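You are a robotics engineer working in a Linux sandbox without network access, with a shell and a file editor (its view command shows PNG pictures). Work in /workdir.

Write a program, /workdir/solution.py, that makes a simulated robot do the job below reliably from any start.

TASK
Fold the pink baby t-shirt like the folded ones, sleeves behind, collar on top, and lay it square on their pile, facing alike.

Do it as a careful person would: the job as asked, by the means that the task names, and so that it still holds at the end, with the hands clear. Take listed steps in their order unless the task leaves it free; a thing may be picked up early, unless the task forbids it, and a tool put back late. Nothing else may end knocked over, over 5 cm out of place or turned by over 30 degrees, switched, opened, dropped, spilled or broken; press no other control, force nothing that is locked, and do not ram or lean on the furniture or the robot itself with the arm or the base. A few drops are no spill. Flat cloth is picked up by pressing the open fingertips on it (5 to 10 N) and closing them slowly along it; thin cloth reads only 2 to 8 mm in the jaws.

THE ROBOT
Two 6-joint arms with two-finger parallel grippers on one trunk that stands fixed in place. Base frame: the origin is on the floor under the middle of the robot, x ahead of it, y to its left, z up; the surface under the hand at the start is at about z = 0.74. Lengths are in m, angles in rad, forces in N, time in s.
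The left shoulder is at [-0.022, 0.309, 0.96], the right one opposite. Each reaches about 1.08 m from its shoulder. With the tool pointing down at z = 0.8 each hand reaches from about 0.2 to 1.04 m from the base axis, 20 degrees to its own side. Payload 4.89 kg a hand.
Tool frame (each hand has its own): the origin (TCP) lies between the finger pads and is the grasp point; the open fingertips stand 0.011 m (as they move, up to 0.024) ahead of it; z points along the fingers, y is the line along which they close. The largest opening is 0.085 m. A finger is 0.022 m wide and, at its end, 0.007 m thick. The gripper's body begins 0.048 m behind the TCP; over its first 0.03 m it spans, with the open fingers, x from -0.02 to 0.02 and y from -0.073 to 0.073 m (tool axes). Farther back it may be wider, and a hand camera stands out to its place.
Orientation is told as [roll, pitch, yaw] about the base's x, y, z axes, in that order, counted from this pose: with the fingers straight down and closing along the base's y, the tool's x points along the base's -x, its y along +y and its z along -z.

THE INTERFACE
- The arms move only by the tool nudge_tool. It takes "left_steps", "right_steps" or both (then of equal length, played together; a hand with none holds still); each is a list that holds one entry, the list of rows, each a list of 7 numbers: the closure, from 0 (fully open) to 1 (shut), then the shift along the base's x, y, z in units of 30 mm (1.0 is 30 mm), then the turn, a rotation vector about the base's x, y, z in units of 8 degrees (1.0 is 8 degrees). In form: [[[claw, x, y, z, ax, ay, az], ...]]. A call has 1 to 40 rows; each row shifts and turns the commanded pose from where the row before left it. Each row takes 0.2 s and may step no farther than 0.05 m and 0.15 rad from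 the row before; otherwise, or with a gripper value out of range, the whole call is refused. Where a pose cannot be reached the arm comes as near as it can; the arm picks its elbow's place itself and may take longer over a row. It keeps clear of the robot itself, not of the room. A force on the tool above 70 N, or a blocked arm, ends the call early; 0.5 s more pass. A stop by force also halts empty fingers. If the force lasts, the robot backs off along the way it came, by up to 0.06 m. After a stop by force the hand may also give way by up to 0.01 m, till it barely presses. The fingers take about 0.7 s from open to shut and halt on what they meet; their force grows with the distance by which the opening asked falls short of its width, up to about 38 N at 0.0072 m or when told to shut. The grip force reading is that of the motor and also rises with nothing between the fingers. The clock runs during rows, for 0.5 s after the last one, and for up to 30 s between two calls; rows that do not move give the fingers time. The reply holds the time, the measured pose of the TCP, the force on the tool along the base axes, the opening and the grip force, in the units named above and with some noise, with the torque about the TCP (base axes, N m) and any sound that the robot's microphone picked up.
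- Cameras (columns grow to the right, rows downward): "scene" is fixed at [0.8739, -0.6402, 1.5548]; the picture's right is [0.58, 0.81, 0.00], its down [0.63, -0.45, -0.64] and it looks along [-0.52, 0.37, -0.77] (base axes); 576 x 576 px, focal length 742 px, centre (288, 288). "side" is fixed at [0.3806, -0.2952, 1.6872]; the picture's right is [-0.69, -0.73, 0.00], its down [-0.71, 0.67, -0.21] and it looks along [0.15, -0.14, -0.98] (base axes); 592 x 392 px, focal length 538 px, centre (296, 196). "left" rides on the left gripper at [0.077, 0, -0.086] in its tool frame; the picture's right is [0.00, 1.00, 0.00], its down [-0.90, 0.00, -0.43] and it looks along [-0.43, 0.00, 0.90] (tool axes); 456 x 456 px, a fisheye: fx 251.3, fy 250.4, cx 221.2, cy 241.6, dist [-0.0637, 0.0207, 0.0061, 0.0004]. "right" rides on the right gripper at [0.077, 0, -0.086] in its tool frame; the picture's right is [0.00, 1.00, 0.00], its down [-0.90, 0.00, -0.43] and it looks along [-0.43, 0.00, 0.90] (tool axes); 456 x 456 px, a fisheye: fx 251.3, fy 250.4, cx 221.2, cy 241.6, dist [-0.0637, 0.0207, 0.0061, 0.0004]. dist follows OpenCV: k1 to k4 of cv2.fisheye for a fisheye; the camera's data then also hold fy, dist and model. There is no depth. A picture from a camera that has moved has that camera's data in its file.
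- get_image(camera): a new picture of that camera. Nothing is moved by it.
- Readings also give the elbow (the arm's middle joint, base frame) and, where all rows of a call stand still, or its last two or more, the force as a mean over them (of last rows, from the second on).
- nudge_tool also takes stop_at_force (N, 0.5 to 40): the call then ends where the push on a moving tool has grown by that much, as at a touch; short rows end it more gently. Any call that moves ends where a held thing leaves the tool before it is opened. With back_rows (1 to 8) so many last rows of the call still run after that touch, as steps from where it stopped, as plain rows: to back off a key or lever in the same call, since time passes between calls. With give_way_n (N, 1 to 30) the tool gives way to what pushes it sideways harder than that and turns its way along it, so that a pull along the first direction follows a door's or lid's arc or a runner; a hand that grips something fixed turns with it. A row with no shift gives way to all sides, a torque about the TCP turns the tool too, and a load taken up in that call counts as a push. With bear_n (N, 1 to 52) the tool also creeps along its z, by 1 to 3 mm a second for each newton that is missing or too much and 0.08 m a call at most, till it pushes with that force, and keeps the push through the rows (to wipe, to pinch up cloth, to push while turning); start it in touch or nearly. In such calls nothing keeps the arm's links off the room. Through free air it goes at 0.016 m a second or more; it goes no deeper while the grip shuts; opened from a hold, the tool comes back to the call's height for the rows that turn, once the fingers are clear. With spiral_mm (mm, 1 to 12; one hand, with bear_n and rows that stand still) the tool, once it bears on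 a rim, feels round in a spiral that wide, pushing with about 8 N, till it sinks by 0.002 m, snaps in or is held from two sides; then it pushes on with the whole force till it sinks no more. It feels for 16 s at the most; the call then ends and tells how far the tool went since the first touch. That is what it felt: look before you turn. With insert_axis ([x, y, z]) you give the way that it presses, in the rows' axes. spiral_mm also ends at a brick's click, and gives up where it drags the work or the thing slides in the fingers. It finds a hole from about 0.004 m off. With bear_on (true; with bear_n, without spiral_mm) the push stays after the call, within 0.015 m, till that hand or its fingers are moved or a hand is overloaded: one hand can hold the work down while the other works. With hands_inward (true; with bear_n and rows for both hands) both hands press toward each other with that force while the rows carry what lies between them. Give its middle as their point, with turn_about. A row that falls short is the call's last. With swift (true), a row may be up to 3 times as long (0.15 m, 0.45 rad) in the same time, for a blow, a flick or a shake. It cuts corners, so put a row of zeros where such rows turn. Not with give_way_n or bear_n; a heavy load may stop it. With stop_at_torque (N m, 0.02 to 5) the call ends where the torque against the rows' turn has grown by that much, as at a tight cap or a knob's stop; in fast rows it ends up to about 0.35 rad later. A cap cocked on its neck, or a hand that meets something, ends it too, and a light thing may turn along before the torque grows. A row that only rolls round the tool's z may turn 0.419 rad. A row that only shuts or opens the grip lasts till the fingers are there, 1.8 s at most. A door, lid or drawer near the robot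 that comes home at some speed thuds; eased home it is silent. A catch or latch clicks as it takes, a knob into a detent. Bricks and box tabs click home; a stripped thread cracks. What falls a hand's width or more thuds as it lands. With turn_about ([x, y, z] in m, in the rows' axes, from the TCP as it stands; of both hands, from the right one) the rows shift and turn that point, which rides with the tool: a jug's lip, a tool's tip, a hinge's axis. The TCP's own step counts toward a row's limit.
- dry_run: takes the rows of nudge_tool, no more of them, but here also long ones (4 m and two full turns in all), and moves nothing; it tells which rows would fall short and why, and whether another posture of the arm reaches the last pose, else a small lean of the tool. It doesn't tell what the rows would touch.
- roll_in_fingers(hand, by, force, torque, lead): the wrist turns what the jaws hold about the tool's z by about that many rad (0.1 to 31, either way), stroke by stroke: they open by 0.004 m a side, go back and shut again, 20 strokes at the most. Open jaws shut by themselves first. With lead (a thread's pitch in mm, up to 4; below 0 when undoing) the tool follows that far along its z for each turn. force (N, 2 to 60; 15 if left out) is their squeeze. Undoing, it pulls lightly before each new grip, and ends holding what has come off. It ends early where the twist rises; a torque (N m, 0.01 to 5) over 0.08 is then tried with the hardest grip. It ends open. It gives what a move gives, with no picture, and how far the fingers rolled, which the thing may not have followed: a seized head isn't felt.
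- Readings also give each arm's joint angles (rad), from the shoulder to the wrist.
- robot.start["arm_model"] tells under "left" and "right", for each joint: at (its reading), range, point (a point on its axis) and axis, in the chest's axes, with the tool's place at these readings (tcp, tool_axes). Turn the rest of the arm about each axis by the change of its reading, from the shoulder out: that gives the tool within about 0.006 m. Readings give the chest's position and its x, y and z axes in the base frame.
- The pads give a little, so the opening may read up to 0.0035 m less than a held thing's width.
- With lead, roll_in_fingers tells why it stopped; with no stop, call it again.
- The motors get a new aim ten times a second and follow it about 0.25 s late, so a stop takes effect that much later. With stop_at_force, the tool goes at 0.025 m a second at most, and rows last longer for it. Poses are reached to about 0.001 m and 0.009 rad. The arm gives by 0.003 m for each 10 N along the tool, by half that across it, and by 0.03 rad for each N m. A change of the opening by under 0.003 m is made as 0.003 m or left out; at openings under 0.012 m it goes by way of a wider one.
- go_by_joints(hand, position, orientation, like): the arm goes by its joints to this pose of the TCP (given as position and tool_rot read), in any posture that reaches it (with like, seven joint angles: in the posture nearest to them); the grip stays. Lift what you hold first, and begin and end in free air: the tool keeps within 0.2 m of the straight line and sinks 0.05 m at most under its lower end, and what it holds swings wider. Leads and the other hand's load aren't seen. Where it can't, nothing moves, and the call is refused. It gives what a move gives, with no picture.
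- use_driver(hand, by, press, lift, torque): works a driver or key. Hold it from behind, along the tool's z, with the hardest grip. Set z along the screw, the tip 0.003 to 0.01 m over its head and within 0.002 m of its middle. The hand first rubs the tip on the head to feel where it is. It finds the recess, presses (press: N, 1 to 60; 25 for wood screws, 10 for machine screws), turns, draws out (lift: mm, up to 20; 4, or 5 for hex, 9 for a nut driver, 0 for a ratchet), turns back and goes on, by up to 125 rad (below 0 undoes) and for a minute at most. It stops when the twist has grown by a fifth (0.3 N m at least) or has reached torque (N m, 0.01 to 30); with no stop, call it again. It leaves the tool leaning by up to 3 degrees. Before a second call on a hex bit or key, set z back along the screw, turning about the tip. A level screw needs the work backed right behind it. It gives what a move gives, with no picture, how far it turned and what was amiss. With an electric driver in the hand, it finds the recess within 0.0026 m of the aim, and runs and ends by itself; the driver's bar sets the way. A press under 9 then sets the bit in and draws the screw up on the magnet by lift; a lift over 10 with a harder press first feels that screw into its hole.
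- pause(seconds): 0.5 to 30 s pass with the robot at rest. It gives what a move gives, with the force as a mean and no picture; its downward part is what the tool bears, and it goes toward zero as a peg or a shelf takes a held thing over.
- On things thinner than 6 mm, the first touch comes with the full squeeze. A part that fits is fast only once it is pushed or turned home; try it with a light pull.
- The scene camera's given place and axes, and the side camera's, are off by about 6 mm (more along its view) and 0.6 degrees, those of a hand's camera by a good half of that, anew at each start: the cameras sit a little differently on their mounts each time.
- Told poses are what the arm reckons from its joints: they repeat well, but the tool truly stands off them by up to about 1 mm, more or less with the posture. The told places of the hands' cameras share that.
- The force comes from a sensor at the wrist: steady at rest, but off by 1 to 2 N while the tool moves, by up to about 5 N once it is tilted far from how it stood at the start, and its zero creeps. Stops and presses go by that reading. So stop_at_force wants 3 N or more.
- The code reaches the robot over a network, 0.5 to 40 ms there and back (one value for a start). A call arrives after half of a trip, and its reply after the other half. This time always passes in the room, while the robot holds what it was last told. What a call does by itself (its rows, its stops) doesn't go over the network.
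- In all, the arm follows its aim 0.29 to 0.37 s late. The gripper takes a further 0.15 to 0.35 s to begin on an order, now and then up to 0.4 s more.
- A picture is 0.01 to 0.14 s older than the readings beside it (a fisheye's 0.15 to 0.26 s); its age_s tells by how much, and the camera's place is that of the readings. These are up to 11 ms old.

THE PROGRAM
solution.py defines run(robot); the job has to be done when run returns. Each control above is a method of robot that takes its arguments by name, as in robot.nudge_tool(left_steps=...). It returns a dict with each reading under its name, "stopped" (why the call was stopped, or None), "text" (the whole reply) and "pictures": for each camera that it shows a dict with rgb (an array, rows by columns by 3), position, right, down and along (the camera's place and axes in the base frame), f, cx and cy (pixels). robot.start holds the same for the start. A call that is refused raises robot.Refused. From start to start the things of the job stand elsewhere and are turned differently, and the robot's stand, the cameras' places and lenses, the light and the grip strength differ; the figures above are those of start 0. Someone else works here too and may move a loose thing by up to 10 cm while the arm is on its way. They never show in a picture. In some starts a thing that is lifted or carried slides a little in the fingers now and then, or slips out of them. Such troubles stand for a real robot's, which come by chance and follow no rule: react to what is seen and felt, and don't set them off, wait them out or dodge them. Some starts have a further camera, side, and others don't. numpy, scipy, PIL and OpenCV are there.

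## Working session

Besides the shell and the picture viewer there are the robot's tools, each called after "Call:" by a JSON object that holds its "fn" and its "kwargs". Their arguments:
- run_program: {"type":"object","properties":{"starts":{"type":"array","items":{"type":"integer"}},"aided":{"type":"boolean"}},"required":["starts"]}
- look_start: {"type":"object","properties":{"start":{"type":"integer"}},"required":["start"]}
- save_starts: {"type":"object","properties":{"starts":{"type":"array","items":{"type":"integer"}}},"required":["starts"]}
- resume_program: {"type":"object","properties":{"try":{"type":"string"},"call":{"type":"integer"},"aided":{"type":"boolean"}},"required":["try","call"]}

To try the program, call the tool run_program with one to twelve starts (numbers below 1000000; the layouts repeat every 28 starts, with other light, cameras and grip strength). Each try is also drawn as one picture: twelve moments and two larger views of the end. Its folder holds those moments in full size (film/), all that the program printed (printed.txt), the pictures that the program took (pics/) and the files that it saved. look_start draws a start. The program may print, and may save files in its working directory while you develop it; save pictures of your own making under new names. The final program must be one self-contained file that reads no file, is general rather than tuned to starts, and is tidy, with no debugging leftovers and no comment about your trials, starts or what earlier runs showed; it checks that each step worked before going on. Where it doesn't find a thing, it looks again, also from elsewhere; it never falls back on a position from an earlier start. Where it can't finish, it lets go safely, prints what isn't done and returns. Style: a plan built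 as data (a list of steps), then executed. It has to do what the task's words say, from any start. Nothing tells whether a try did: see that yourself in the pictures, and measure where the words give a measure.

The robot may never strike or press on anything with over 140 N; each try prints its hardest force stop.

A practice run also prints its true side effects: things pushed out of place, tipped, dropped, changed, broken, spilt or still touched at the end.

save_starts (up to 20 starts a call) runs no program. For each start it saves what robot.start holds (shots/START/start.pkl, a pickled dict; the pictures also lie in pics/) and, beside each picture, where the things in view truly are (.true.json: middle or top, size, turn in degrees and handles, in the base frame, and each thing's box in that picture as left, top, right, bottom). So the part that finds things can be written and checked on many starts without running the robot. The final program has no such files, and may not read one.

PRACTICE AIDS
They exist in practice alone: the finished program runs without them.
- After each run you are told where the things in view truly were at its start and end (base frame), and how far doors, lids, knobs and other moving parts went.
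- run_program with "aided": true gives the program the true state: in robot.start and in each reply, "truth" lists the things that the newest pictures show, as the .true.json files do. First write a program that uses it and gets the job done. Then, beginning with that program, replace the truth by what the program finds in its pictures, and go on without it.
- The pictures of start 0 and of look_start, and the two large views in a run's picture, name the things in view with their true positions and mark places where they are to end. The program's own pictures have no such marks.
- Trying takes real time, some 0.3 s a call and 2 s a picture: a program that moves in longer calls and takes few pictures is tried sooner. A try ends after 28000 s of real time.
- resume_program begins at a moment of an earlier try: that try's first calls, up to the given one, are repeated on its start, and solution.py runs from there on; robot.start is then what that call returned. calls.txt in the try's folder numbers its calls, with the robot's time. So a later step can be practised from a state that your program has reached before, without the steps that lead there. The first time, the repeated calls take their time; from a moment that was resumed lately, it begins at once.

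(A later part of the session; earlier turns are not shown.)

```bash
cd /workdir; cat src/c_move.py
```

```text
# ------------------------------------------------------------------- motion

ROW_SHIFT, ROW_TURN = 0.030, np.radians(8)     # the units of a row
MOST_TURN = 0.14                               # rad a row
FAST, CARRY, GENTLE, PUSH, CREEP = 0.048, 0.040, 0.022, 0.010, 0.005      # m a row
OPEN, READY, RELEASE, NARROW, SHUT = 0.0, 0.58, 0.65, 0.7, 1.0
CLOTH_GIVE = 0.0055                            # how far folded cloth gives under a light touch

# A waypoint: the poses of both hands, the step of the rows that lead there, and rows of rest.
Way = namedtuple("Way", "left right step rest", defaults=(FAST, 0))


def width_of(pair):
    return norm(pair[0, :2] - pair[1, :2])


def rows_between(start, ways):
    """The poses of both hands, row by row: an array of rows by hands by 6."""
    poses = [np.array(start)]
    for way in ways:
        a, b = poses[-1], np.array([way.left, way.right])
        turn = np.abs(b[:, 3] - a[:, 3]) + norm(b[:, 4:] - a[:, 4:])
        shift = norm(b[:, :3] - a[:, :3]) + TIP * norm(b[:, 4:] - a[:, 4:])
        count = int(np.ceil(max(shift.max() / way.step, turn.max() / MOST_TURN, 1)))
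        poses += [a + (b - a) * k / count for k in range(1, count + 1)] + [b] * way.rest
    return np.array(poses)


class Hands:
    """The two arms, driven by waypoints."""

    def __init__(self, robot):
        self.robot = robot
        self.reading = robot.start
        self.claw = {h: OPEN if self.opening(h) > 0.012 else SHUT for h in HANDS}
        self.told = {}

    def opening(self, hand):
        return self.reading[hand + "_opening"]

    def pose(self, hand):
        turn = Rotation.from_euler("xyz", self.reading[hand + "_tool_rot"])
        fingers = turn.apply(-UP)
        lean = fingers[:2] / np.sinc(np.arccos(np.clip(-fingers[2], -1, 1)) / np.pi)
        yaw = (Rotation.from_rotvec([-lean[1], lean[0], 0]) * turn).as_rotvec()[2]
        tip = self.reading[hand + "_position"] + TIP * fingers
        return unwound(hand, pose_of(tip, tip[2], yaw, lean))

    def poses(self):
        return np.array([self.pose(h) for h in HANDS])

    def call(self, rows, **options):
        steps = {h + "_steps": [np.round(r, 5).tolist()] for h, r in rows.items()}
        try:
            self.reading = self.robot.nudge_tool(**steps, **options)
        except self.robot.Refused as refusal:
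            raise Trouble(f"a move was refused: {refusal}")
        self.told.update({hand: r[-1][0] for hand, r in rows.items()})
        self.claw.update({hand: self.told[hand] for hand in rows})
        DEBUG and debug_call(self, rows)

    def follow(self, ways, **options):
        """Move both hands through the waypoints, and see that they have arrived."""
        poses = rows_between(self.poses(), ways)
        for first in range(0, len(poses) - 1, 40):
            part = poses[first:first + 41]
            rows = {}
            for i, hand in enumerate(HANDS):
                if np.ptp(poses[:, i], axis=0).max() < 1e-3 and self.claw[hand] == self.told.get(hand):
                    continue
                turn = turn_of(part[:, i])
                tcp = part[:, i, :3] + TIP * turn.apply(UP)
                rows[hand] = np.column_stack([
                    np.full(len(part) - 1, self.claw[hand]), np.diff(tcp, axis=0) / ROW_SHIFT,
                    (turn[1:] * turn[:-1].inv()).as_rotvec() / ROW_TURN])
            if not rows:
                return
            self.call(rows, **options)
            if "left the tool" in str(self.reading["stopped"]) and self.claw["left"] == self.claw["right"] == SHUT:
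                raise Slip("the cloth slipped out of a hand")
            if self.reading["stopped"] and "stop_at_force" in options:
                return
            if norm(self.poses()[:, :3] - part[-1, :, :3]).max() > 0.02:
                raise Trouble(f"the hands did not arrive ({self.reading['stopped']})")

    def grip(self, claw):
        self.call({hand: [[claw] + [0.0] * 6] for hand in HANDS})

    def pinch(self, hands=HANDS):
        """Press the fingertips on the cloth and close them slowly along it."""
        claws = [READY] * 3 + [0.7, 0.8, 0.9] + [SHUT] * 4
        self.call({hand: [[claw, 0, 0, -0.002, 0, 0, 0] for claw in claws] for hand in hands}, bear_n=7)

    def stretch(self, pair):
        """Draw the hands apart toward these poses till the cloth is taut, and give the width to keep."""
        self.follow([Way(*pair, CREEP)], stop_at_force=3)
        return width_of(self.poses()) - 0.008 if self.reading["stopped"] else width_of(pair)

    def press(self, hand, force, rows):
        self.call({hand: [[self.claw[hand]] + [0.0] * 6] * rows}, bear_n=force)

    def touch(self, hand):
        """Lower the fingers till they bear lightly on the cloth under them, and give its height."""
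        self.press(hand, 5, 40)
        if self.reading[hand + "_contact_force"][2] < 2:
            raise Trouble("the fingers touch nothing")
        return self.pose(hand)[2] + CLOTH_GIVE

    def holding(self):
        return [hand for hand in HANDS if self.claw[hand] == SHUT and self.opening(hand) > 0.0007]

    def check_hold(self):
        if len(self.holding()) < 2:
            raise Slip("a hand holds no cloth")

    def picture(self, camera):
        return self.robot.get_image(camera=camera)["pictures"][camera]
```

```bash
cd /workdir; cat src/h_job.py
```

```text
# ---------------------------------------------------------------------- job

CAMERA_UP, CAMERA_BACK = 0.11, 0.077      # a hand's camera, from the fingertips
MOST_STEPS = 24


class Job:
    def __init__(self, robot):
        self.hands = Hands(robot)
        self.fixed_cameras = [name for name in robot.start["pictures"] if name not in HANDS]
        self.overview = list(robot.start["pictures"].values())
        self.survey = []
        self.pile = None
        self.room = None
        self.home = None      # where the pile stood, once it has been slid away
        self.held = self.hands.poses()[:, :2]
        self.doubted = np.full(2, np.inf)

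    def travel(self, left, right, rest=0):
        """Take the empty hands to these poses by a way on which they touch nothing."""
        start = self.hands.poses()
        goal = Way(left, right, FAST, rest)
        high = [leant_out(h, pose_of(p, max(p[2], 0.95), p[3], p[4:])) for h, p in zip(HANDS, (left, right))]
        for ways in ([], [Way(*high)], [Way(start[0], PARK["right"]), Way(left, PARK["right"])],
                     [Way(PARK["left"], start[1]), Way(PARK["left"], right)],
                     [Way(PARK["left"], start[1]), Way(PARK["left"], PARK["right"]), Way(*high)],
                     [Way(start[0], PARK["right"]), Way(PARK["left"], PARK["right"]), Way(*high)]):
            if is_safe(rows_between(start, ways + [goal])[2:], self.pile):
                return self.hands.follow(ways + [goal])
        raise Trouble("the arms have no free way")

    def send(self, hand, pose, claw, rest=0):
        """Take one hand to a pose and park the other."""
        self.hands.claw = {h: claw if h == hand else OPEN for h in HANDS}
        self.travel(*(pose if h == hand else PARK[h] for h in HANDS), rest=rest)

    def look(self, place, floor, aside=0.0):
        """A picture of a place from above, taken by the nearer hand."""
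        hand = nearer_hand(place)
        ahead = radial(hand, place)
        height = TABLE_Z + (0.45 if floor == TABLE_Z else 0.42) - CAMERA_UP
        for back in np.arange(0.0, 0.4, 0.01):
            pose = pose_of(place + (CAMERA_BACK - 0.03 - back) * ahead + aside * left_of(ahead), height, heading(ahead))
            if posture(hand, pose).spare > 0.015:
                break
        self.send(hand, pose, OPEN, rest=2)
        return self.hands.picture(hand)

    def feel(self, place, z):
        """The height of a surface that is seen at about z, found by a light touch."""
        hand = nearer_hand(place)
        self.send(hand, leant_out(hand, pose_of(place, z + 0.03, heading(radial(hand, place)))), SHUT)
        top = self.hands.touch(hand)
        self.let_go()
        DEBUG and log('TOP', z, top)
        return top

    def search(self, what, test, see, place):
        """Look at a place; if the thing is not there, look for it with all cameras and from elsewhere."""
        for lookout in (None, (0.65, -0.25), (0.65, 0.25), (0.85, 0.0), None):
            for _ in range(3):
                if place is None:
                    break
                found, centre = see(place)
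                if found and norm(centre - place) < 0.06:
                    return found
                place = centre
            pictures = [self.look(np.array(lookout), TABLE_Z)] if lookout else []
            place = rough_place(pictures + [self.hands.picture(name) for name in self.fixed_cameras], test)
        raise Trouble(f"{what} is not to be seen")

    def see_shirt(self, place):
        floor = self.floor_at(place)
        picture = self.look(place, floor)
        sight = read_shirt(picture, place, floor, self.pile, self.held)
        if sight is None:
            return None, None
        if self.room is None:
            self.room = free_room(self.survey + [picture], self.pile)
        return sight if self.floor_at(sight.shirt.centre) == floor else None, sight.shirt.centre

    def floor_at(self, place):
        return self.pile.top if self.pile.distance(place) == 0 else TABLE_Z

    def see_pile(self, place):
        def top_shape():
            view = TopView(picture, Grid(place, 0.25, CELL), top - 0.008)
            return view, largest_patch(green_cells(view), view.grid, 0.012)

        top = self.pile.top if self.pile else TABLE_Z + 0.06
        picture = self.look(place, top)
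        view, shape = top_shape()
        if shape and self.pile is None and norm(shape.centre - place) < 0.06:
            self.survey = [picture, self.look(shape.centre, top, aside=-0.12)]
            top = self.feel(shape.centre, top_height(self.survey, shape.centre))
            view, shape = top_shape()
        if shape is None:
            return None, None
        frame = folded_frame(view, shape)
        DEBUG and frame and log('PILE', np.round(frame.at(0.087), 4), round(np.degrees(frame.angle), 1), top)
        return frame and Pile(frame, top), shape.centre

    def find_pile(self, place):
        self.pile = self.search("the pile", plainly_green, self.see_pile, place)

    def find_shirt(self, place):
        return self.search("the shirt", plainly_pink, self.see_shirt, place)

    def check_unmoved(self, sight, poses):
        """Make sure that the hands, hovering over their pinches, still see the cloth where it was."""
        if norm(sight.shirt.centre - self.doubted) < 0.005:
            return
        for hand, pose in zip(HANDS, poses):
            view = TopView(self.hands.picture(hand), Grid(pose, 0.12, 0.002), pose[2] - HOVER + 0.006)
            places = view.grid.all_places()
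            depth = sight.shirt.distance(places)
            near = (norm(places - pose[:2]) < 0.045) & (view.bright > 60) & (np.abs(depth) > 0.006)
            DEBUG and log('   hover', hand, round((pink_cells(view) != (depth < 0))[near].mean(), 3))
            if near.any() and (pink_cells(view) != (depth < 0))[near].mean() > 0.15:
                self.doubted = sight.shirt.centre
                raise Trouble("the shirt has been moved")

    def perform(self, step, poses, sight):
        """Pinch, lift, carry, lay and let go."""
        hands = self.hands
        first_lay = len(poses) - 1 - len(step.lay)
        route = drawn_in(poses, width_of(poses[1])) if step.taut else poses
        hands.claw = dict.fromkeys(HANDS, READY)
        self.travel(*route[0], rest=1)
        self.check_unmoved(sight, route[0])
        hands.follow([Way(*route[1], GENTLE)])
        try:
            hands.pinch()
            hands.check_hold()
            hands.follow([Way(*p, CARRY) for p in route[2:first_lay]] + [Way(*route[first_lay], CARRY, 3)])
            DEBUG and debug_fault(self, step)
            hands.check_hold()
            if step.taut:
                route = drawn_in(poses, hands.stretch(poses[first_lay]))
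                hands.check_hold()
            hands.follow([Way(*p, GENTLE) for p in route[first_lay + 1:-1]])
        except Slip:
            self.put_down(step, route)
            raise
        finally:
            self.held = hands.poses()[:, :2]
        self.let_go()
        side = np.sign(self.pile.frame.local(self.held)[:, 1].mean())
        for s, n in step.pats:
            self.pat(self.pile.frame.at(s, side * n))

    def pat(self, place):
        """Press a side fold on the pile flat, with both fingertips in line along it."""
        hand = nearer_hand(place)
        ahead = heading(radial(hand, place))
        yaw = ahead + wrap(2 * (self.pile.frame.angle - ahead) + np.pi) / 2
        for height in (0.09, 0.02):
            self.send(hand, leant_out(hand, pose_of(place, self.pile.top + height, yaw)), NARROW)
        self.hands.press(hand, 8, 5)
        self.let_go()

    def put_down(self, step, route):
        """After a slip, lay down what the hands still hold: back where it lay, or on along the route."""
        hands = self.hands
        for _ in range(4):
            lines = np.linspace(route[1:-2, :, :3], route[2:-1, :, :3], 20)
            passed = 1 + norm(lines - hands.poses()[:, :3]).sum(-1).min(0).argmin()
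            onward = len(hands.holding()) == 2 or passed >= (3 if step.needs else len(route) - 4)
            rest = route[passed + 1:-1] if onward else route[passed:0:-1]
            try:
                return hands.follow([Way(*p, GENTLE) for p in rest]) if hands.holding() else None
            except Slip:
                continue

    def let_go(self):
        """Open the fingers and lift the hands clear."""
        hands = self.hands
        if SHUT in hands.claw.values():
            hands.grip(RELEASE)
        poses = hands.poses()
        poses[:, 2] = np.maximum(poses[:, 2], np.minimum(poses[:, 2] + HOVER, TABLE_Z + 0.15))
        hands.follow([Way(*(leant_out(h, p) for h, p in zip(HANDS, poses)), CARRY)])

    def slide(self, shift, lean):
        """Slide the pile along the one of its axes that is nearest to that shift."""
        direction = max(axis_shifts(self.pile, 1.0), key=lambda axis: axis @ shift)
        shift = direction * (direction @ shift)
        poses = slide_route(self.pile, shift, lean, self.room)
        if poses is None:
            raise Trouble("the arms have no way to slide the pile")
        self.hands.claw = dict.fromkeys(HANDS, OPEN)
        self.travel(*poses[0])
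        self.hands.follow([Way(*pair, PUSH if 2 <= k <= 4 else GENTLE) for k, pair in enumerate(poses[1:], 1)])
        self.pile = self.pile.shifted(shift)

    def fetch_pile(self, shirt):
        """Look at the pile anew, and slide it within the reach of both hands if it stands too far."""
        self.find_pile(self.pile.centre)
        berth = find_berth(self.pile, self.room)
        if berth is not self.pile and berth.distance(shirt.rim).min() > 0:
            self.home = self.pile.centre if self.home is None else self.home
            self.slide(berth.centre - self.pile.centre, 0.0)
            self.find_pile(berth.centre)

    def return_pile(self):
        """Slide the pile back till it is seen where it stood."""
        slides = 0
        while self.home is not None and norm(self.home - self.pile.centre) > 0.03:
            if slides == 3:
                raise Trouble("the pile is not back in its place")
            slides += 1
            self.slide(self.home - self.pile.centre, LADEN_LEAN)
            place, top = self.pile.centre, self.pile.top
            view = TopView(self.look(place, top), Grid(place, 0.25, CELL), top + 0.01)
            shape = largest_patch(pink_cells(view) | green_cells(view), view.grid, 0.012)
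            if shape is None:
                raise Trouble("the pile is not to be seen")
            self.pile = self.pile.shifted(shape.centre - place)
            DEBUG and log('PILE back', self.pile.centre - self.home)

    def draw_nearer(self, shirt):
        """Drag the shirt with one hand toward where both hands reach it, and give where it then lies."""
        goals = shirt.centre + 0.15 * unit(np.arange(0.0, 2 * np.pi, 0.3))
        goals = goals[(self.room.distance(goals) < -0.1) & (self.pile.distance(goals) > 0.15)]
        if not len(goals) or self.pile.distance(shirt.centre) < 0.03:
            raise Trouble("the shirt lies so that the hands cannot take it up")
        goal = min(goals, key=lambda place: max(norm(place - BASE[h][:2]) for h in HANDS))
        hand = nearer_hand(shirt.centre)
        yaw = heading(radial(hand, shirt.centre))
        for height in (0.12, 0.025):
            self.send(hand, leant_out(hand, pose_of(shirt.centre, TABLE_Z + height, yaw)), READY)
        self.hands.press(hand, 5, 10)
        self.hands.pinch([hand])
        self.send(hand, leant_out(hand, pose_of(goal, TABLE_Z + 0.04, yaw)), SHUT)
        self.let_go()
        return goal

    def advance(self, sight, tried):
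        """Do the furthest step that applies, unless its aim was just missed twice; give where the shirt then lies."""
        for step in PLAN[::-1] + REMEDIES:
            holds = step.find(step, sight)
            if not holds or tried[-2:] == [step.then] * 2:
                continue
            if not step.needs:
                self.fetch_pile(sight.shirt)
            poses = choose_route(step, holds, self.room, self.pile)
            if poses is None:
                continue
            tried.append(step.then)
            try:
                self.perform(step, poses, sight)
            except Trouble as trouble:
                DEBUG and log('TROUBLE', trouble)
                self.let_go()
                return sight.shirt.centre
            if not step.needs:
                return self.pile.centre
            return (0.6 * poses[-2, :, :2] + 0.4 * poses[-1 - len(step.lay), :, :2]).mean(0)
        tried.append(0)
        return self.draw_nearer(sight.shirt)

    def work(self):
        self.find_pile(rough_place(self.overview, plainly_green))
        sight = self.find_shirt(rough_place(self.overview, plainly_pink))
        tried = []
        while faults_of(sight):
            if len(tried) == MOST_STEPS:
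                raise Trouble("the shirt " + " and ".join(faults_of(sight)))
            sight = self.find_shirt(self.advance(sight, tried))
        DEBUG and debug_end(self)
        if self.home is not None:
            self.return_pile()
            if self.find_shirt(self.pile.centre).green > MOST_GREEN:
                raise Trouble("the shirt has shifted on the pile while that was slid back")

    def park(self):
        self.send("left", PARK["left"], OPEN)
        DEBUG and self.hands.picture('scene')


def run(robot):
    job = Job(robot)
    for part in (job.work, job.let_go, job.return_pile, job.park):
        try:
            part()
        except Exception as trouble:
            DEBUG and log(__import__('traceback').format_exc())
            print(f"Not done: {trouble}.")
```

```bash
cd /workdir; cat src/a_head.py src/b_arm.py src/d_see.py
```

```text
"""Fold the pink baby t-shirt and lay it on the pile of folded ones.

Every fold is made by gravity: both hands pinch the cloth on the line of the
fold, lift it till it hangs, and lay it down so that the flap ends underneath.
After each step a hand camera looks at the shirt from above, and the plan goes
on from the last step whose result it shows. A pile that one of the arms cannot
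reach is slid nearer for the last step and slid back afterwards.
"""
from collections import namedtuple
from functools import partial
from itertools import permutations, product

import cv2
import numpy as np
from scipy import ndimage
from scipy.optimize import least_squares
from scipy.spatial.transform import Rotation

HANDS = ("left", "right")
SIDE = {"left": 1.0, "right": -1.0}
TABLE_Z = 0.74


class Trouble(Exception):
    """A step did not go as it should."""


class Slip(Trouble):
    """A hand has no hold of the cloth."""


def unit(angle):
    return np.stack([np.cos(angle), np.sin(angle)], -1)


def left_of(v):
    return np.stack([-v[..., 1], v[..., 0]], -1)


def heading(v):
    return np.arctan2(v[..., 1], v[..., 0])


def wrap(angle):
    return (angle + np.pi) % (2 * np.pi) - np.pi


def norm(v):
    return np.linalg.norm(v, axis=-1)


# ---------------------------------------------------------------- arm model
# A pose is [x, y, z, yaw, lean x, lean y]: the place of the shut fingertips,
# the turn about the vertical, and the angle by which the fingers point aside.

TIP = 0.024                       # shut fingertips ahead of the TCP
TIP_TO_WRIST = 0.266
UPPER_ARM, FOREARM, WRIST_LINK = 0.425, 0.392, 0.100
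SHOULDER_OFFSET, WRIST_OFFSET = 0.138, 0.134
STRETCH = UPPER_ARM + FOREARM - 0.008
MOST_ROLL = 2.9
BASE = {h: np.array([0.06, 0.42 * SIDE[h], 0.96]) for h in HANDS}
PARK = {h: np.array([0.42, 0.42 * SIDE[h], 1.05, 0.0, 0.0, 0.0]) for h in HANDS}
UP = np.array([0.0, 0.0, 1.0])
FINGERS_DOWN = np.diag([-1.0, 1.0, -1.0])

# Balls that cover a hand: x, y, z from the fingertips in tool axes, radius.
HAND_BALLS = np.array([
    [0, 0, -0.030, 0.020], [0, 0.045, -0.090, 0.025], [0, -0.045, -0.090, 0.025],
    [0.077, 0, -0.110, 0.028], [-0.045, 0, -0.160, 0.028], [0, 0, -0.120, 0.042],
    [0, 0, -0.170, 0.042], [0, 0, -0.220, 0.042], [0, 0, -0.266, 0.045], [0, 0, -0.300, 0.042]])


def pose_of(xy, z, yaw, lean=(0.0, 0.0)):
    return np.array([xy[0], xy[1], z, yaw, lean[0], lean[1]])


def turn_of(pose):
    """The turn of each pose away from 'fingers straight down'."""
    flat = np.reshape(pose, (-1, 6))
    lean = np.stack([flat[:, 5], -flat[:, 4], 0 * flat[:, 4]], -1)
    return Rotation.from_rotvec(lean) * Rotation.from_rotvec(flat[:, 3:4] * UP)


def axes_of(pose):
    return (turn_of(pose).as_matrix() @ FINGERS_DOWN).reshape(pose.shape[:-1] + (3, 3))


Posture = namedtuple("Posture", "axes wrist link inward ahead forearm_end spare roll")


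def posture(hand, pose):
    """Where the wrist's joints stand, how much reach is to spare, and the last joint's angle."""
    axes = axes_of(pose)
    wrist = pose[..., :3] - TIP_TO_WRIST * axes[..., 2]
    out = (wrist - BASE[hand])[..., :2]
    swing = heading(out) + SIDE[hand] * np.arcsin(np.minimum(WRIST_OFFSET / norm(out), 1.0))
    ahead = np.stack([np.cos(swing), np.sin(swing), 0 * swing], -1)
    aside = np.cross(UP, ahead)
    link = np.cross(axes[..., 2], aside)
    link /= norm(link)[..., None]
    inward = -SIDE[hand] * aside
    forearm_end = wrist - WRIST_LINK * link - WRIST_OFFSET * inward
    span = norm(forearm_end - BASE[hand])
    roll = np.arctan2(-(link * axes[..., 1]).sum(-1), -(link * axes[..., 0]).sum(-1))
    roll = pose[..., 3] - swing + wrap(roll - pose[..., 3] + swing)
    return Posture(axes, wrist, link, inward, ahead, forearm_end,
                   np.minimum(STRETCH - span, span - 0.22), roll)


def unwound(hand, poses):
    """The poses, turned by whole turns so that the last joint stays near the middle of its range."""
    roll = posture(hand, poses).roll.mean()
    return poses + [0, 0, 0, wrap(roll) - roll, 0, 0]


def nearer_hand(place):
    return min(HANDS, key=lambda hand: norm(place - BASE[hand][:2]))


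def radial(hand, places):
    """The direction from the arm's base to these places."""
    return unit(heading(places[..., :2] - BASE[hand][:2]))


def within_reach(hand, poses, toward, most):
    """Each pose, leant just so far toward that side that the arm reaches it, and by how much."""
    amounts = np.linspace(0, 1, 15)[:, None] * most * np.ones(len(poses))
    tried = np.repeat(poses[None], len(amounts), 0)
    tried[..., 4:] += amounts[..., None] * toward
    pick = (posture(hand, tried).spare > 0.012).argmax(0), np.arange(len(poses))
    return tried[pick], amounts[pick]


def leant_out(hand, pose):
    """The pose, leant away from the arm's base if the arm does not reach it otherwise."""
    return within_reach(hand, pose[None], radial(hand, pose), 1.0)[0][0]


def arm_balls(hand, pose):
    """Centres and radii of balls that cover the arm, those of the hand first."""
    p = posture(hand, pose)
    out = p.forearm_end - BASE[hand]
    span = np.clip(norm(out), 0.1, UPPER_ARM + FOREARM)
    rise = np.arctan2(out[..., 2], (out * p.ahead).sum(-1)) + np.arccos(
        np.clip((UPPER_ARM ** 2 + span ** 2 - FOREARM ** 2) / (2 * UPPER_ARM * span), -1, 1))
    elbow = BASE[hand] + UPPER_ARM * (np.cos(rise)[..., None] * p.ahead + np.sin(rise)[..., None] * UP)
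    knuckle = p.wrist - WRIST_LINK * p.link
    shift = SHOULDER_OFFSET * p.inward
    bars = [(p.wrist, knuckle - 0.04 * p.link, 4, 0.045),
            (knuckle, p.forearm_end - 0.04 * p.inward, 4, 0.045),
            (p.forearm_end, elbow, 8, 0.047),
            (elbow + 1.2 * shift, BASE[hand] + shift, 6, 0.062)]
    centres = [pose[..., :3] + p.axes @ ball[:3] for ball in HAND_BALLS]
    radii = list(HAND_BALLS[:, 3])
    for a, b, count, radius in bars:
        centres += [a + (b - a) * k for k in np.linspace(0, 1, count)]
        radii += [radius] * count
    return np.stack(centres, -2), np.array(radii)


def ball_gap(first, second):
    """The least distance between two sets of balls."""
    (a, ra), (b, rb) = first, second
    squares = (a ** 2).sum(-1)[..., :, None] + (b ** 2).sum(-1)[..., None, :] - 2 * a @ np.swapaxes(b, -1, -2)
    return (np.sqrt(np.maximum(squares, 0)) - ra[:, None] - rb).min((-1, -2))


def arm_gap(left, right):
    return ball_gap(arm_balls("left", left), arm_balls("right", right))


# ----------------------------------------------------------------- pictures


def project(picture, points):
    """The pixels at which a camera sees these points; negative where it doesn't."""
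    rel = points - np.array(picture["position"])
    x, y, z = (rel @ np.array(picture[k]) for k in ("right", "down", "along"))
    r = np.hypot(x, y) + 1e-9
    angle = np.arctan2(r, z)
    if picture.get("model") == "fisheye":
        spread = angle * np.polyval(list(picture["dist"][::-1]) + [1.0], angle ** 2)
    else:
        spread = np.tan(np.minimum(angle, 1.0))
    pixels = np.stack([picture["cx"] + picture["f"] * spread * x / r,
                       picture["cy"] + picture.get("fy", picture["f"]) * spread * y / r], -1)
    return np.where(angle[..., None] < 0.95, pixels, -10.0).astype(np.float32)


class Grid:
    """A square of cells on the table; rows run along x, columns along y."""

    def __init__(self, centre, half, cell):
        self.cell = cell
        self.size = int(2 * half / cell)
        self.origin = np.array(centre[:2]) - half

    def places(self, cells):
        return self.origin + self.cell * np.asarray(cells)

    def all_places(self):
        return self.places(np.moveaxis(np.indices((self.size, self.size)), 0, -1))

    def sample(self, image, places, outside=0.0):
        cells = np.moveaxis((places[None] - self.origin) / self.cell, -1, 0)
        return ndimage.map_coordinates(np.asarray(image, np.float32), cells, order=1, cval=outside)[0]


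class TopView:
    """A picture redrawn as a map of the plane at height z."""

    def __init__(self, picture, grid, z):
        self.grid = grid
        places = grid.all_places()
        pixels = project(picture, np.dstack([places, np.full(places.shape[:2], z)]))
        rgb = cv2.GaussianBlur(picture["rgb"].astype(np.float32), (0, 0), 0.7)
        self.rgb = cv2.remap(rgb, pixels, None, cv2.INTER_LINEAR) + 1.0
        self.bright = self.rgb.mean(-1)
        self.red = np.log(self.rgb[..., 0] / self.rgb[..., 1])
        self.blue = np.log(self.rgb[..., 2] / self.rgb[..., 1])


def blobs(mask, cell, least):
    """The connected parts of a mask with at least that area, the largest first."""
    labels, count = ndimage.label(mask)
    areas = np.bincount(labels.ravel(), minlength=count + 1)[1:] * cell ** 2
    return [labels == k + 1 for k in np.argsort(-areas) if areas[k] >= least]


def plainly_pink(view):
    return (view.bright > 70) & (view.red > 0.17) & (view.red < 0.6) & (view.blue > -0.02) & (view.blue < view.red)


def plainly_green(view):
    return (view.bright > 80) & (view.red < -0.05) & (view.blue < 0.03) & (view.blue > view.red - 0.03)


def plainly_wood(view):
    return (view.bright > 70) & (view.red > 0.0) & (view.red < 0.3) & (view.blue < -0.08) & (view.blue > -0.45)


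def rough_place(pictures, test):
    """Where most pictures show a patch of the colour that passes the test."""
    grid = Grid((0.75, 0.0), 0.75, 0.005)
    votes = sum(ndimage.binary_opening(test(TopView(p, grid, TABLE_Z + 0.04)), iterations=2).astype(float)
                for p in pictures)
    votes = ndimage.uniform_filter(votes, 25)
    if votes.max() < 0.2:
        return None
    return grid.places(np.argwhere(blobs(votes > 0.7 * votes.max(), grid.cell, 0)[0]).mean(0))


def typical(image, mask):
    return np.median(image[mask]) if mask.any() else np.nan


def pink_cells(view):
    """The cells whose colour is nearer to the shirt's than to the table's."""
    tint = view.red + view.blue
    pink, wood = plainly_pink(view), plainly_wood(view)
    return ((tint > 0.5 * typical(tint, pink) + 0.5 * typical(tint, wood)) & (view.red < 0.7)
            & (view.red > 0.5 * typical(view.red, pink)) & (view.bright > 0.4 * typical(view.bright, pink)))


def green_cells(view):
    """The cells whose colour is nearer to that of the pile's top than to the table's."""
    tint = view.blue - view.red
    green, wood = plainly_green(view), plainly_wood(view)
    return ((tint > 0.6 * typical(tint, green) + 0.4 * typical(tint, wood))
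            & (view.red < 0.2 * typical(view.red, green)) & (view.bright > 0.5 * typical(view.bright, green)))


def table_cells(view):
    wood = plainly_wood(view)
    return ((np.hypot(view.red - typical(view.red, wood), view.blue - typical(view.blue, wood)) < 0.13)
            & (view.bright > 0.55 * typical(view.bright, wood)))


def top_height(pictures, place):
    """The height at which two pictures agree best about the pattern round a place."""
    grid = Grid(place, 0.05, 0.0015)
    heights = np.arange(TABLE_Z, TABLE_Z + 0.15, 0.002)
    scores = []
    for z in heights:
        views = [TopView(picture, grid, z).bright for picture in pictures]
        scores.append(np.corrcoef([(v - ndimage.gaussian_filter(v, 6)).ravel() for v in views])[0, 1])
    return heights[np.nanargmax(scores)]
```

```bash
cd /workdir; cat src/e_shape.py src/f_plan.py
```

```text
# ------------------------------------------------------------------- shapes
# A frame lies on a garment: s runs from its lower edge toward the collar, n to the left of that.


class Frame(namedtuple("Frame", "origin angle")):
    def at(self, s, n=0.0):
        ahead = unit(np.asarray(self.angle))
        return self.origin + np.asarray(s)[..., None] * ahead + np.asarray(n)[..., None] * left_of(ahead)

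    def local(self, places):
        """s and n of these places."""
        ahead = unit(self.angle)
        return (places - self.origin) @ np.column_stack([ahead, left_of(ahead)])


def outline(*halves):
    """Points just outside and inside the edges of a shape, as rows of s, n and distance.

    Each half is a list of lines; the first lies left of the middle, the last right of it.
    """
    rows = []
    for side, half in ((1.0, halves[0]), (-1.0, halves[-1])):
        for line in half:
            line = np.array(line) * [1.0, side]
            for a, b in zip(line[:-1], line[1:]):
                count = int(np.ceil(norm(b - a) / 0.008))
                edge = a + (b - a) * (np.arange(count)[:, None] + 0.5) / count
                outward = side * left_of(b - a) / norm(b - a)
                rows += [np.column_stack([edge + d * outward, np.full(count, d)]) for d in (-0.003, 0.003)]
    return np.vstack(rows)


CELL = 0.0015
HALF_WIDTH = 0.1315
FLAT_PRINT, HALVED_PRINT = 0.230, 0.063      # s of the print
PRINT_CELLS = 550                            # its area
COLLAR, COLLAR_CELLS = 0.129, 300            # s and area of the collar's seam on a folded shirt
CUFF = np.vstack([outline([[(0, 0), (0, 0.040), (0.012, 0.040)]])]
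                 + [(s, n, 0.008) for s in (0.0, 0.003) for n in (-0.048, 0.048)])
HEM = outline([[(0, 0), (0, HALF_WIDTH), (0.08, HALF_WIDTH)]])
FLAT = outline([[(0, 0), (0, HALF_WIDTH), (0.16, HALF_WIDTH)],
                [(0.308, 0.115), (0.327, 0.075), (0.343, 0.050), (0.332, 0.030), (0.328, 0.0)]])
HALVED = outline([[(0, 0), (0, 0.125)], [(0.160, 0.090), (0.168, 0.050), (0.165, 0.0)]])
PACKET = outline([[(0, 0), (0.003, 0.052), (0.016, 0.069), (0.100, 0.080), (0.147, 0.077), (0.162, 0.062),
                   (0.170, 0.042), (0.163, 0.015), (0.163, 0)]])

Fit = namedtuple("Fit", "frame misfit")


class Silhouette:
    """The outline of a thing on a grid."""

    def __init__(self, mask, grid):
        self.grid = grid
        self.mask = mask
        gap = ndimage.distance_transform_edt(~self.mask) - ndimage.distance_transform_edt(self.mask)
        self.field = ndimage.gaussian_filter(gap - 0.5 * np.sign(gap), 1.0) * grid.cell
        self.cover = ndimage.gaussian_filter(mask.astype(np.float32), 0.02 / grid.cell)
        self.area = self.mask.sum() * grid.cell ** 2
        self.centre = grid.places(np.argwhere(self.mask).mean(0))
        contours = cv2.findContours(self.mask.astype(np.uint8), cv2.RETR_EXTERNAL, cv2.CHAIN_APPROX_NONE)[0]
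        self.rim = grid.places(max(contours, key=len)[::2, 0, ::-1])

    def distance(self, places):
        """How far these places lie outside; negative inside."""
        return self.grid.sample(self.field, places, outside=0.1)

    def reach(self, place, direction):
        """How far it is from a place inside to the edge."""
        steps = np.arange(0.0, 0.4, 0.001)
        return steps[np.argmax(self.distance(place + steps[:, None] * direction) > 0)]

    def inward(self, places):
        """The directions from these places on the edge into the cloth."""
        return unit(heading(np.stack([self.grid.sample(slope, places) for slope in np.gradient(self.cover)], -1)))

    def corners(self):
        """The places on the edge with the least cloth round them."""
        shares = self.grid.sample(self.cover, self.rim)
        found = []
        while shares.min() < 0.41:
            found.append(self.rim[np.argmin(shares)])
            shares[norm(self.rim - found[-1]) < 0.06] = np.inf
        return found

    def fits(self, shape, count=4):
        """The best ways to lay a shape on this outline, each at another place."""
        def errors(x):
            return self.distance(Frame(x[..., None, :2], x[..., 2:]).at(shape[:, 0], shape[:, 1])) - shape[:, 2]

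        base = np.abs(shape[shape[:, 0] < 0.004, 1]).max()
        span = int(0.3 * base / self.grid.cell)
        chords = np.roll(self.rim, -span, 0) - np.roll(self.rim, span, 0)
        guesses = np.column_stack([self.rim, heading(left_of(chords))])
        costs = np.minimum(np.abs(errors(guesses)), 0.03).mean(-1)
        found = []
        while len(found) < count and np.isfinite(costs).any():
            guess = guesses[np.argmin(costs)]
            costs[norm(self.rim - guess[:2]) < base] = np.inf
            x = least_squares(errors, guess, loss="soft_l1", f_scale=0.003, x_scale=[1, 1, 5], diff_step=1e-4,
                              max_nfev=20).x
            found.append(Fit(Frame(x[:2], wrap(x[2])), np.percentile(np.abs(errors(x)), 95)))
        return sorted(found, key=lambda fit: fit.misfit)


def largest_patch(cells, grid, least):
    """The outline of the largest patch of these cells, if it has at least that area."""
    patches = blobs(ndimage.binary_opening(cells, iterations=2), grid.cell, least)
    return Silhouette(ndimage.binary_fill_holes(patches[0]), grid) if patches else None


PILE_LENGTH, PILE_WIDTH = 0.175, 0.16
MOST_GREEN = 0.006      # the area of the pile's top that may show beside the laid shirt


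class Pile(namedtuple("Pile", "frame top")):
    @property
    def centre(self):
        return self.frame.at(PILE_LENGTH / 2)

    def distance(self, places):
        """How far these places lie beside the pile."""
        inside = self.frame.local(places) - [PILE_LENGTH / 2, 0.0]
        return norm(np.maximum(np.abs(inside) - [PILE_LENGTH / 2, PILE_WIDTH / 2], 0))

    def shifted(self, shift):
        return Pile(Frame(self.frame.origin + shift, self.frame.angle), self.top)


def folded_frame(view, shape):
    """The frame of the folded shirt with this outline, facing where its collar's dark seam shows; or None."""
    inside = ndimage.binary_erosion(shape.mask, iterations=5)
    plain = typical(view.bright, inside)
    bright = np.where(shape.mask, np.minimum(view.bright, plain), plain)
    darkness = (ndimage.grey_closing(bright, 13) - bright)[inside]
    collar = view.grid.places(np.argwhere(inside)[np.argsort(-darkness)[:COLLAR_CELLS]].mean(0))
    return next((fit.frame for fit in shape.fits(PACKET)
                 if fit.misfit < 0.012 and norm(fit.frame.at(COLLAR) - collar) < 0.035), None)


def free_room(pictures, pile):
    """The part of the table that is bare or has just the shirt or the pile on it."""
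    grid = Grid((0.75, 0.0), 0.8, 0.005)
    free = pile.distance(grid.all_places()) < 0.035
    for picture in pictures:
        view = TopView(picture, grid, TABLE_Z)
        shirt = ndimage.binary_dilation(ndimage.binary_opening(plainly_pink(view), iterations=2), iterations=4)
        free = free | ndimage.binary_opening(table_cells(view) | shirt, iterations=6)
    return Silhouette(ndimage.binary_closing(free, iterations=2), grid)


# shirt: its outline; floor: the height of what it lies on; print_place: the middle of its print,
# if that shows; green: the area of the pile's top that shows; pile; held: where the hands last let go
Sight = namedtuple("Sight", "shirt floor print_place green pile held")


def read_shirt(picture, place, floor, pile, held):
    """What a picture shows of the shirt near that place, or None."""
    view = TopView(picture, Grid(place, 0.36, CELL), floor + (0.006 if floor == TABLE_Z else 0.014))
    cells = pink_cells(view)
    shirt = largest_patch(ndimage.binary_closing(cells, iterations=3), view.grid, 0.012)
    if shirt is None:
        return None
    white = ndimage.binary_erosion(shirt.mask, iterations=5) & ~cells & (view.bright > typical(view.bright, cells))
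    palest = np.argwhere(white)[np.argsort(view.red[white])[:PRINT_CELLS]]
    print_place = view.grid.places(palest.mean(0)) if len(palest) > 0.08 * PRINT_CELLS else None
    green = ndimage.binary_opening(plainly_green(view), iterations=2) & (pile.distance(view.grid.all_places()) < 0.1)
    DEBUG and debug_sight(view, shirt, white)
    return Sight(shirt, floor, print_place, green.sum() * CELL ** 2, pile, held)


def faults_of(sight):
    """What is amiss with the shirt as a neatly folded one on the pile."""
    if sight.floor == TABLE_Z:
        return ["does not lie on the pile"]
    frame = sight.pile.frame
    rim = frame.local(sight.shirt.rim)
    size = np.ptp(rim, axis=0)
    overhang = np.array([[0.0, -PILE_WIDTH / 2] - rim.min(0), rim.max(0) - [PILE_LENGTH, PILE_WIDTH / 2]])
    DEBUG and log('PACKET', size.round(3), overhang.round(3).tolist(), 'fill %.3f green %.4f' % (sight.shirt.area / size.prod(), sight.green), sight.print_place is not None and frame.local(sight.print_place).round(3))
    checks = {
        "has not the size of the others": np.abs(size - [PILE_LENGTH, PILE_WIDTH]).max() > 0.025,
        "is not flush with the pile": overhang.max() > 0.022 or overhang.min() < -0.025 or sight.green > MOST_GREEN,
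        "is not square": sight.shirt.area < 0.85 * size.prod(),
        "does not show its front in the middle":
            sight.print_place is None or norm(sight.print_place - frame.at(HALVED_PRINT)) > 0.03}
    return [fault for fault, found in checks.items() if found]


# --------------------------------------------------------------------- plan
# In each step both hands pinch the shirt, lift it and lay it down again, dragging it across
# the line between them. Seen from the first grip to the second, they drag to the left.
#   find:   reads the possible holds off the shirt as it lies; none where the step does not apply
#   grips:  s and n of the two pinches on the shirt
#   lift:   waypoints: how far along the drag from the pinch, and how high
#   lay:    waypoints: how far along the drag from the end (for both pinches or for each), and how high
#   ends:   s and n of the pinches once laid, where they differ from the grips
#   needs:  s and n of the corners of the room that it takes on the table; none if it goes on the pile
#   then:   the number of the step of the plan that it prepares
#   pats:   s and n of the places that are patted flat afterwards
#   taut:   whether the hands move apart only as far as the cloth lets them
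#   sides:  what the step costs extra as given (1) and, if it may be, mirrored (-1)
#   splays: how far the hands may lean apart, in the order tried

Step = namedtuple("Step", "name find grips lift lay ends needs then pats taut sides splays",
                  defaults=(None, None, None, (), False, {1: 0.0}, (0.0, 0.2)))

# places: of both pinches; outward: the heading of each pleat, away from the other hand;
# ends: s and n of both pinches once laid; frame: that of the shirt, where it is known;
# side: -1 for the mirrored step; sense: -1 to turn the shirt over; floor: the height of the pinches
Hold = namedtuple("Hold", "places outward ends frame side sense floor cost", defaults=(None, 1, 1, TABLE_Z, 0.0))


def plain_hold(step, frame, side=1, floor=TABLE_Z):
    """The hold of a step on a shirt that lies just so."""
    grips, ends = (np.array(points)[::side] * [1.0, side] for points in (step.grips, step.ends or step.grips))
    places = frame.at(*grips.T)
    return Hold(places, heading(places - places[::-1]), ends, frame, side, floor=floor, cost=step.sides[side])


def set_in(shirt, place, direction, depth):
    """The place, shifted so that it lies that deep inside the edge in this direction."""
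    inside = place - 0.02 * direction
    return place + np.clip(shirt.reach(inside, direction) - 0.02 - depth, -0.015, 0.015) * direction


def face_up_fit(sight, shape, tolerance, chest):
    """The frame of the shirt if it has this shape and shows its print on the chest."""
    if sight.print_place is None or sight.floor > TABLE_Z:
        return None
    for fit in sight.shirt.fits(shape):
        if fit.misfit < tolerance and (np.abs(fit.frame.local(sight.print_place) - [chest, 0]) < [0.02, 0.03]).all():
            return fit.frame
    return None


def find_cuffs(step, sight):
    """A pinch at the upper end of each cuff, which is where the sleeve's edge runs on farther."""
    cuffs = [fit.frame for fit in sight.shirt.fits(CUFF, 6) if fit.misfit < 0.0035][:2]
    if len(cuffs) < 2:
        return []
    places = []
    for cuff in cuffs:
        along = np.linspace(0.015, 0.045, 7)
        side = min((1, -1), key=lambda k: np.abs(sight.shirt.distance(cuff.at(along, k * 0.040))).mean())
        places.append(cuff.at(0.014, side * 0.024))
    order = np.argsort([-place[1] for place in places])
    outward = np.array([cuff.angle + np.pi for cuff in cuffs])
    return [Hold(np.array(places)[order], outward[order] + twist, np.array(step.grips), cost=2 * norm(twist))
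            for twist in ((0.0, 0.0), (-0.5, 0.0), (0.5, 0.0), (0.0, -0.5), (0.0, 0.5))]


def hem_hold(step, shirt, frame, width):
    """Pinches just inside both ends of a hem that lies so."""
    hold = plain_hold(step, frame)
    places = frame.at(hold.ends[:, 0], hold.ends[:, 1] * width / (2 * HALF_WIDTH))
    places = [set_in(shirt, set_in(shirt, place, -unit(frame.angle), 0.013), unit(outward), 0.017)
              for place, outward in zip(places, hold.outward)]
    return hold._replace(places=np.array(places))


def find_hem(step, sight):
    """A pinch at each end of the hem; a shirt that lies open without showing its print is turned over."""
    fit = sight.shirt.fits(HEM)[0]
    if fit.misfit > 0.012 or sight.shirt.area < 0.055:
        return []
    hold = hem_hold(step, sight.shirt, fit.frame, 2 * HALF_WIDTH)
    if sight.print_place is None and sight.shirt.area > 0.078:
        hold = hold._replace(ends=hold.ends[::-1], sense=-1)
    return [hold]


def find_middle(step, sight):
    """Pinches on the line of the cross fold, measured from the print."""
    frame = face_up_fit(sight, FLAT, 0.016, FLAT_PRINT)
    if frame is None:
        return []
    return [plain_hold(step, frame._replace(origin=frame.at(frame.local(sight.print_place)[0] - FLAT_PRINT)))]


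def find_side(step, sight):
    """Pinches on the line of either side fold, measured from the print."""
    frame = face_up_fit(sight, HALVED, 0.016, HALVED_PRINT)
    if frame is None:
        return []
    frame = frame._replace(origin=frame.at(0.0, frame.local(sight.print_place)[1] - 0.002))
    return [plain_hold(step, frame, side) for side in step.sides]


def find_on_pile(step, sight):
    holds = [plain_hold(step, sight.pile.frame, side, sight.floor) for side in step.sides]
    return [hold for hold in holds if sight.floor > TABLE_Z and sight.shirt.distance(hold.places).max() < 0]


def find_edge(step, sight, most_doubt):
    """A free straight edge that is about as long as the hem and has cloth behind it all along."""
    shirt, holds = sight.shirt, []
    for tips in map(np.array, permutations(shirt.corners(), 2)):
        frame, width = Frame(tips.mean(0), heading(left_of(tips[0] - tips[1]))), width_of(tips)
        crooked = np.abs(shirt.distance(np.linspace(*tips, 20))).mean()
        behind = frame.at(*np.meshgrid(np.linspace(0.02, 0.1, 5), np.linspace(-0.45, 0.45, 12) * width))
        bare = (shirt.distance(behind.reshape(-1, 2)) > 0).mean()
        is_hem = sight.print_place is not None and norm(frame.at(FLAT_PRINT) - sight.print_place) < 0.04
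        held = 0 if is_hem else sum(norm(tips - place).min() < 0.05 for place in sight.held)
        doubt = 100 * crooked + 3 * bare + 12 * abs(width - 0.25) + 0.2 * held ** 3
        if doubt < most_doubt and shirt.area > 0.035 and sight.pile.distance(tips).min() > 0.03:
            holds.append(hem_hold(step, shirt, frame, width)._replace(cost=10 * doubt))
    return holds


def find_far_corners(step, sight):
    """The two corners that lie farthest out on the side away from where the shirt was last held."""
    shirt, holds = sight.shirt, []
    away = Frame(shirt.centre, heading(shirt.centre - sight.held.mean(0)))
    for tips in map(np.array, permutations(shirt.corners(), 2)):
        s, n = away.local(tips).T
        if width_of(tips) > 0.13 and sight.pile.distance(tips).min() > 0.04:
            holds.append(Hold(tips + 0.018 * shirt.inward(tips), heading(tips - tips[::-1]), np.array(step.grips),
                              cost=-40 * (s.sum() + 1.3 * np.ptp(n))))
    return sorted(holds, key=lambda hold: hold.cost)[:16]


def both_sides(corners):
    return corners + [(s, -n) for s, n in corners[::-1]]


LONG_LAY = [(-0.34, 0.37), (-0.34, 0.31), (-0.075, 0.046), (0.0, 0.011)]
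CLOSE_SPLAYS = (0.2, 0.26, 0.33, 0.0, 0.42, 0.5)

PLAN = [
    Step("spread it by the cuffs", find_cuffs, then=1, taut=True,
         grips=[(0.20, 0.188), (0.20, -0.188)],
         lift=[(0.0, 0.085), (0.0, 0.36)],
         lay=[(-0.27, 0.35), (-0.27, 0.236), (-0.07, 0.036), (0.0, 0.011)],
         needs=both_sides([(-0.03, 0.13), (0.2, 0.2), (0.23, 0.05)])),
    Step("lay it flat by the hem", find_hem, then=2,
         grips=[(0.013, -0.1135), (0.013, 0.1135)],
         lift=[(-0.03, 0.056), (-0.21, 0.37)],
         lay=LONG_LAY,
         needs=both_sides([(0, 0.13), (0.1, 0.13), (0.19, 0.165), (0.243, 0.205), (0.34, 0.05)])),
    Step("fold the lower half behind", find_middle, then=3,
         grips=[(0.172, -0.105), (0.172, 0.105)],
         lift=[(0.0, 0.06), (0.0, 0.25)],
         lay=[(-0.17, 0.23), (-0.163, 0.165), (-0.033, 0.035), (0.0, 0.008)],
         ends=[(0.015, -0.105), (0.015, 0.105)],
         needs=both_sides([(0, 0.15), (0.075, 0.205), (0.175, 0.05)])),
    Step("fold the sleeves behind, onto the pile", find_side, sides={1: 1.2, -1: 0.0}, splays=CLOSE_SPLAYS,
         grips=[(0.020, 0.075), (0.140, 0.075)],
         lift=[(-0.015, 0.05), (-0.135, 0.33)],
         lay=[(0.015, 0.30), (0.0, 0.265), ((-0.12, -0.10), 0.195), ((-0.19, -0.16), 0.145),
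              ((-0.125, -0.11), 0.118), (-0.03, 0.035), (0.0, 0.016)],
         ends=[(0.023, 0.063), (0.143, 0.063)],
         pats=[(0.032, -0.053)]),
]

# For a shirt to which no step of the plan applies.
REMEDIES = [
    Step("take it off the pile", find_on_pile, then=3, sides={1: 0.0, -1: 0.0}, splays=CLOSE_SPLAYS,
         grips=[(0.023, 0.055), (0.143, 0.055)],
         lift=[(-0.015, 0.05), (-0.06, 0.33)],
         lay=[(-0.29, 0.37), (-0.29, 0.27), (-0.06, 0.04), (0.0, 0.014)],
         needs=[(0.0, 0.09), (0.18, 0.09), (0.18, -0.2), (0.0, -0.2)]),
    PLAN[1]._replace(name="lay it out by a straight edge", find=partial(find_edge, most_doubt=1.15)),
    Step("shake it out by the far corners", find_far_corners, then=1, taut=True,
         grips=[(0.013, -0.188), (0.013, 0.188)],
         lift=[(0.0, 0.085), (0.0, 0.40)],
         lay=LONG_LAY,
         needs=both_sides([(0, 0.19), (0.25, 0.17), (0.33, 0.05)])),
    PLAN[1]._replace(name="lay it out by any edge", find=partial(find_edge, most_doubt=2.0)),
]
```

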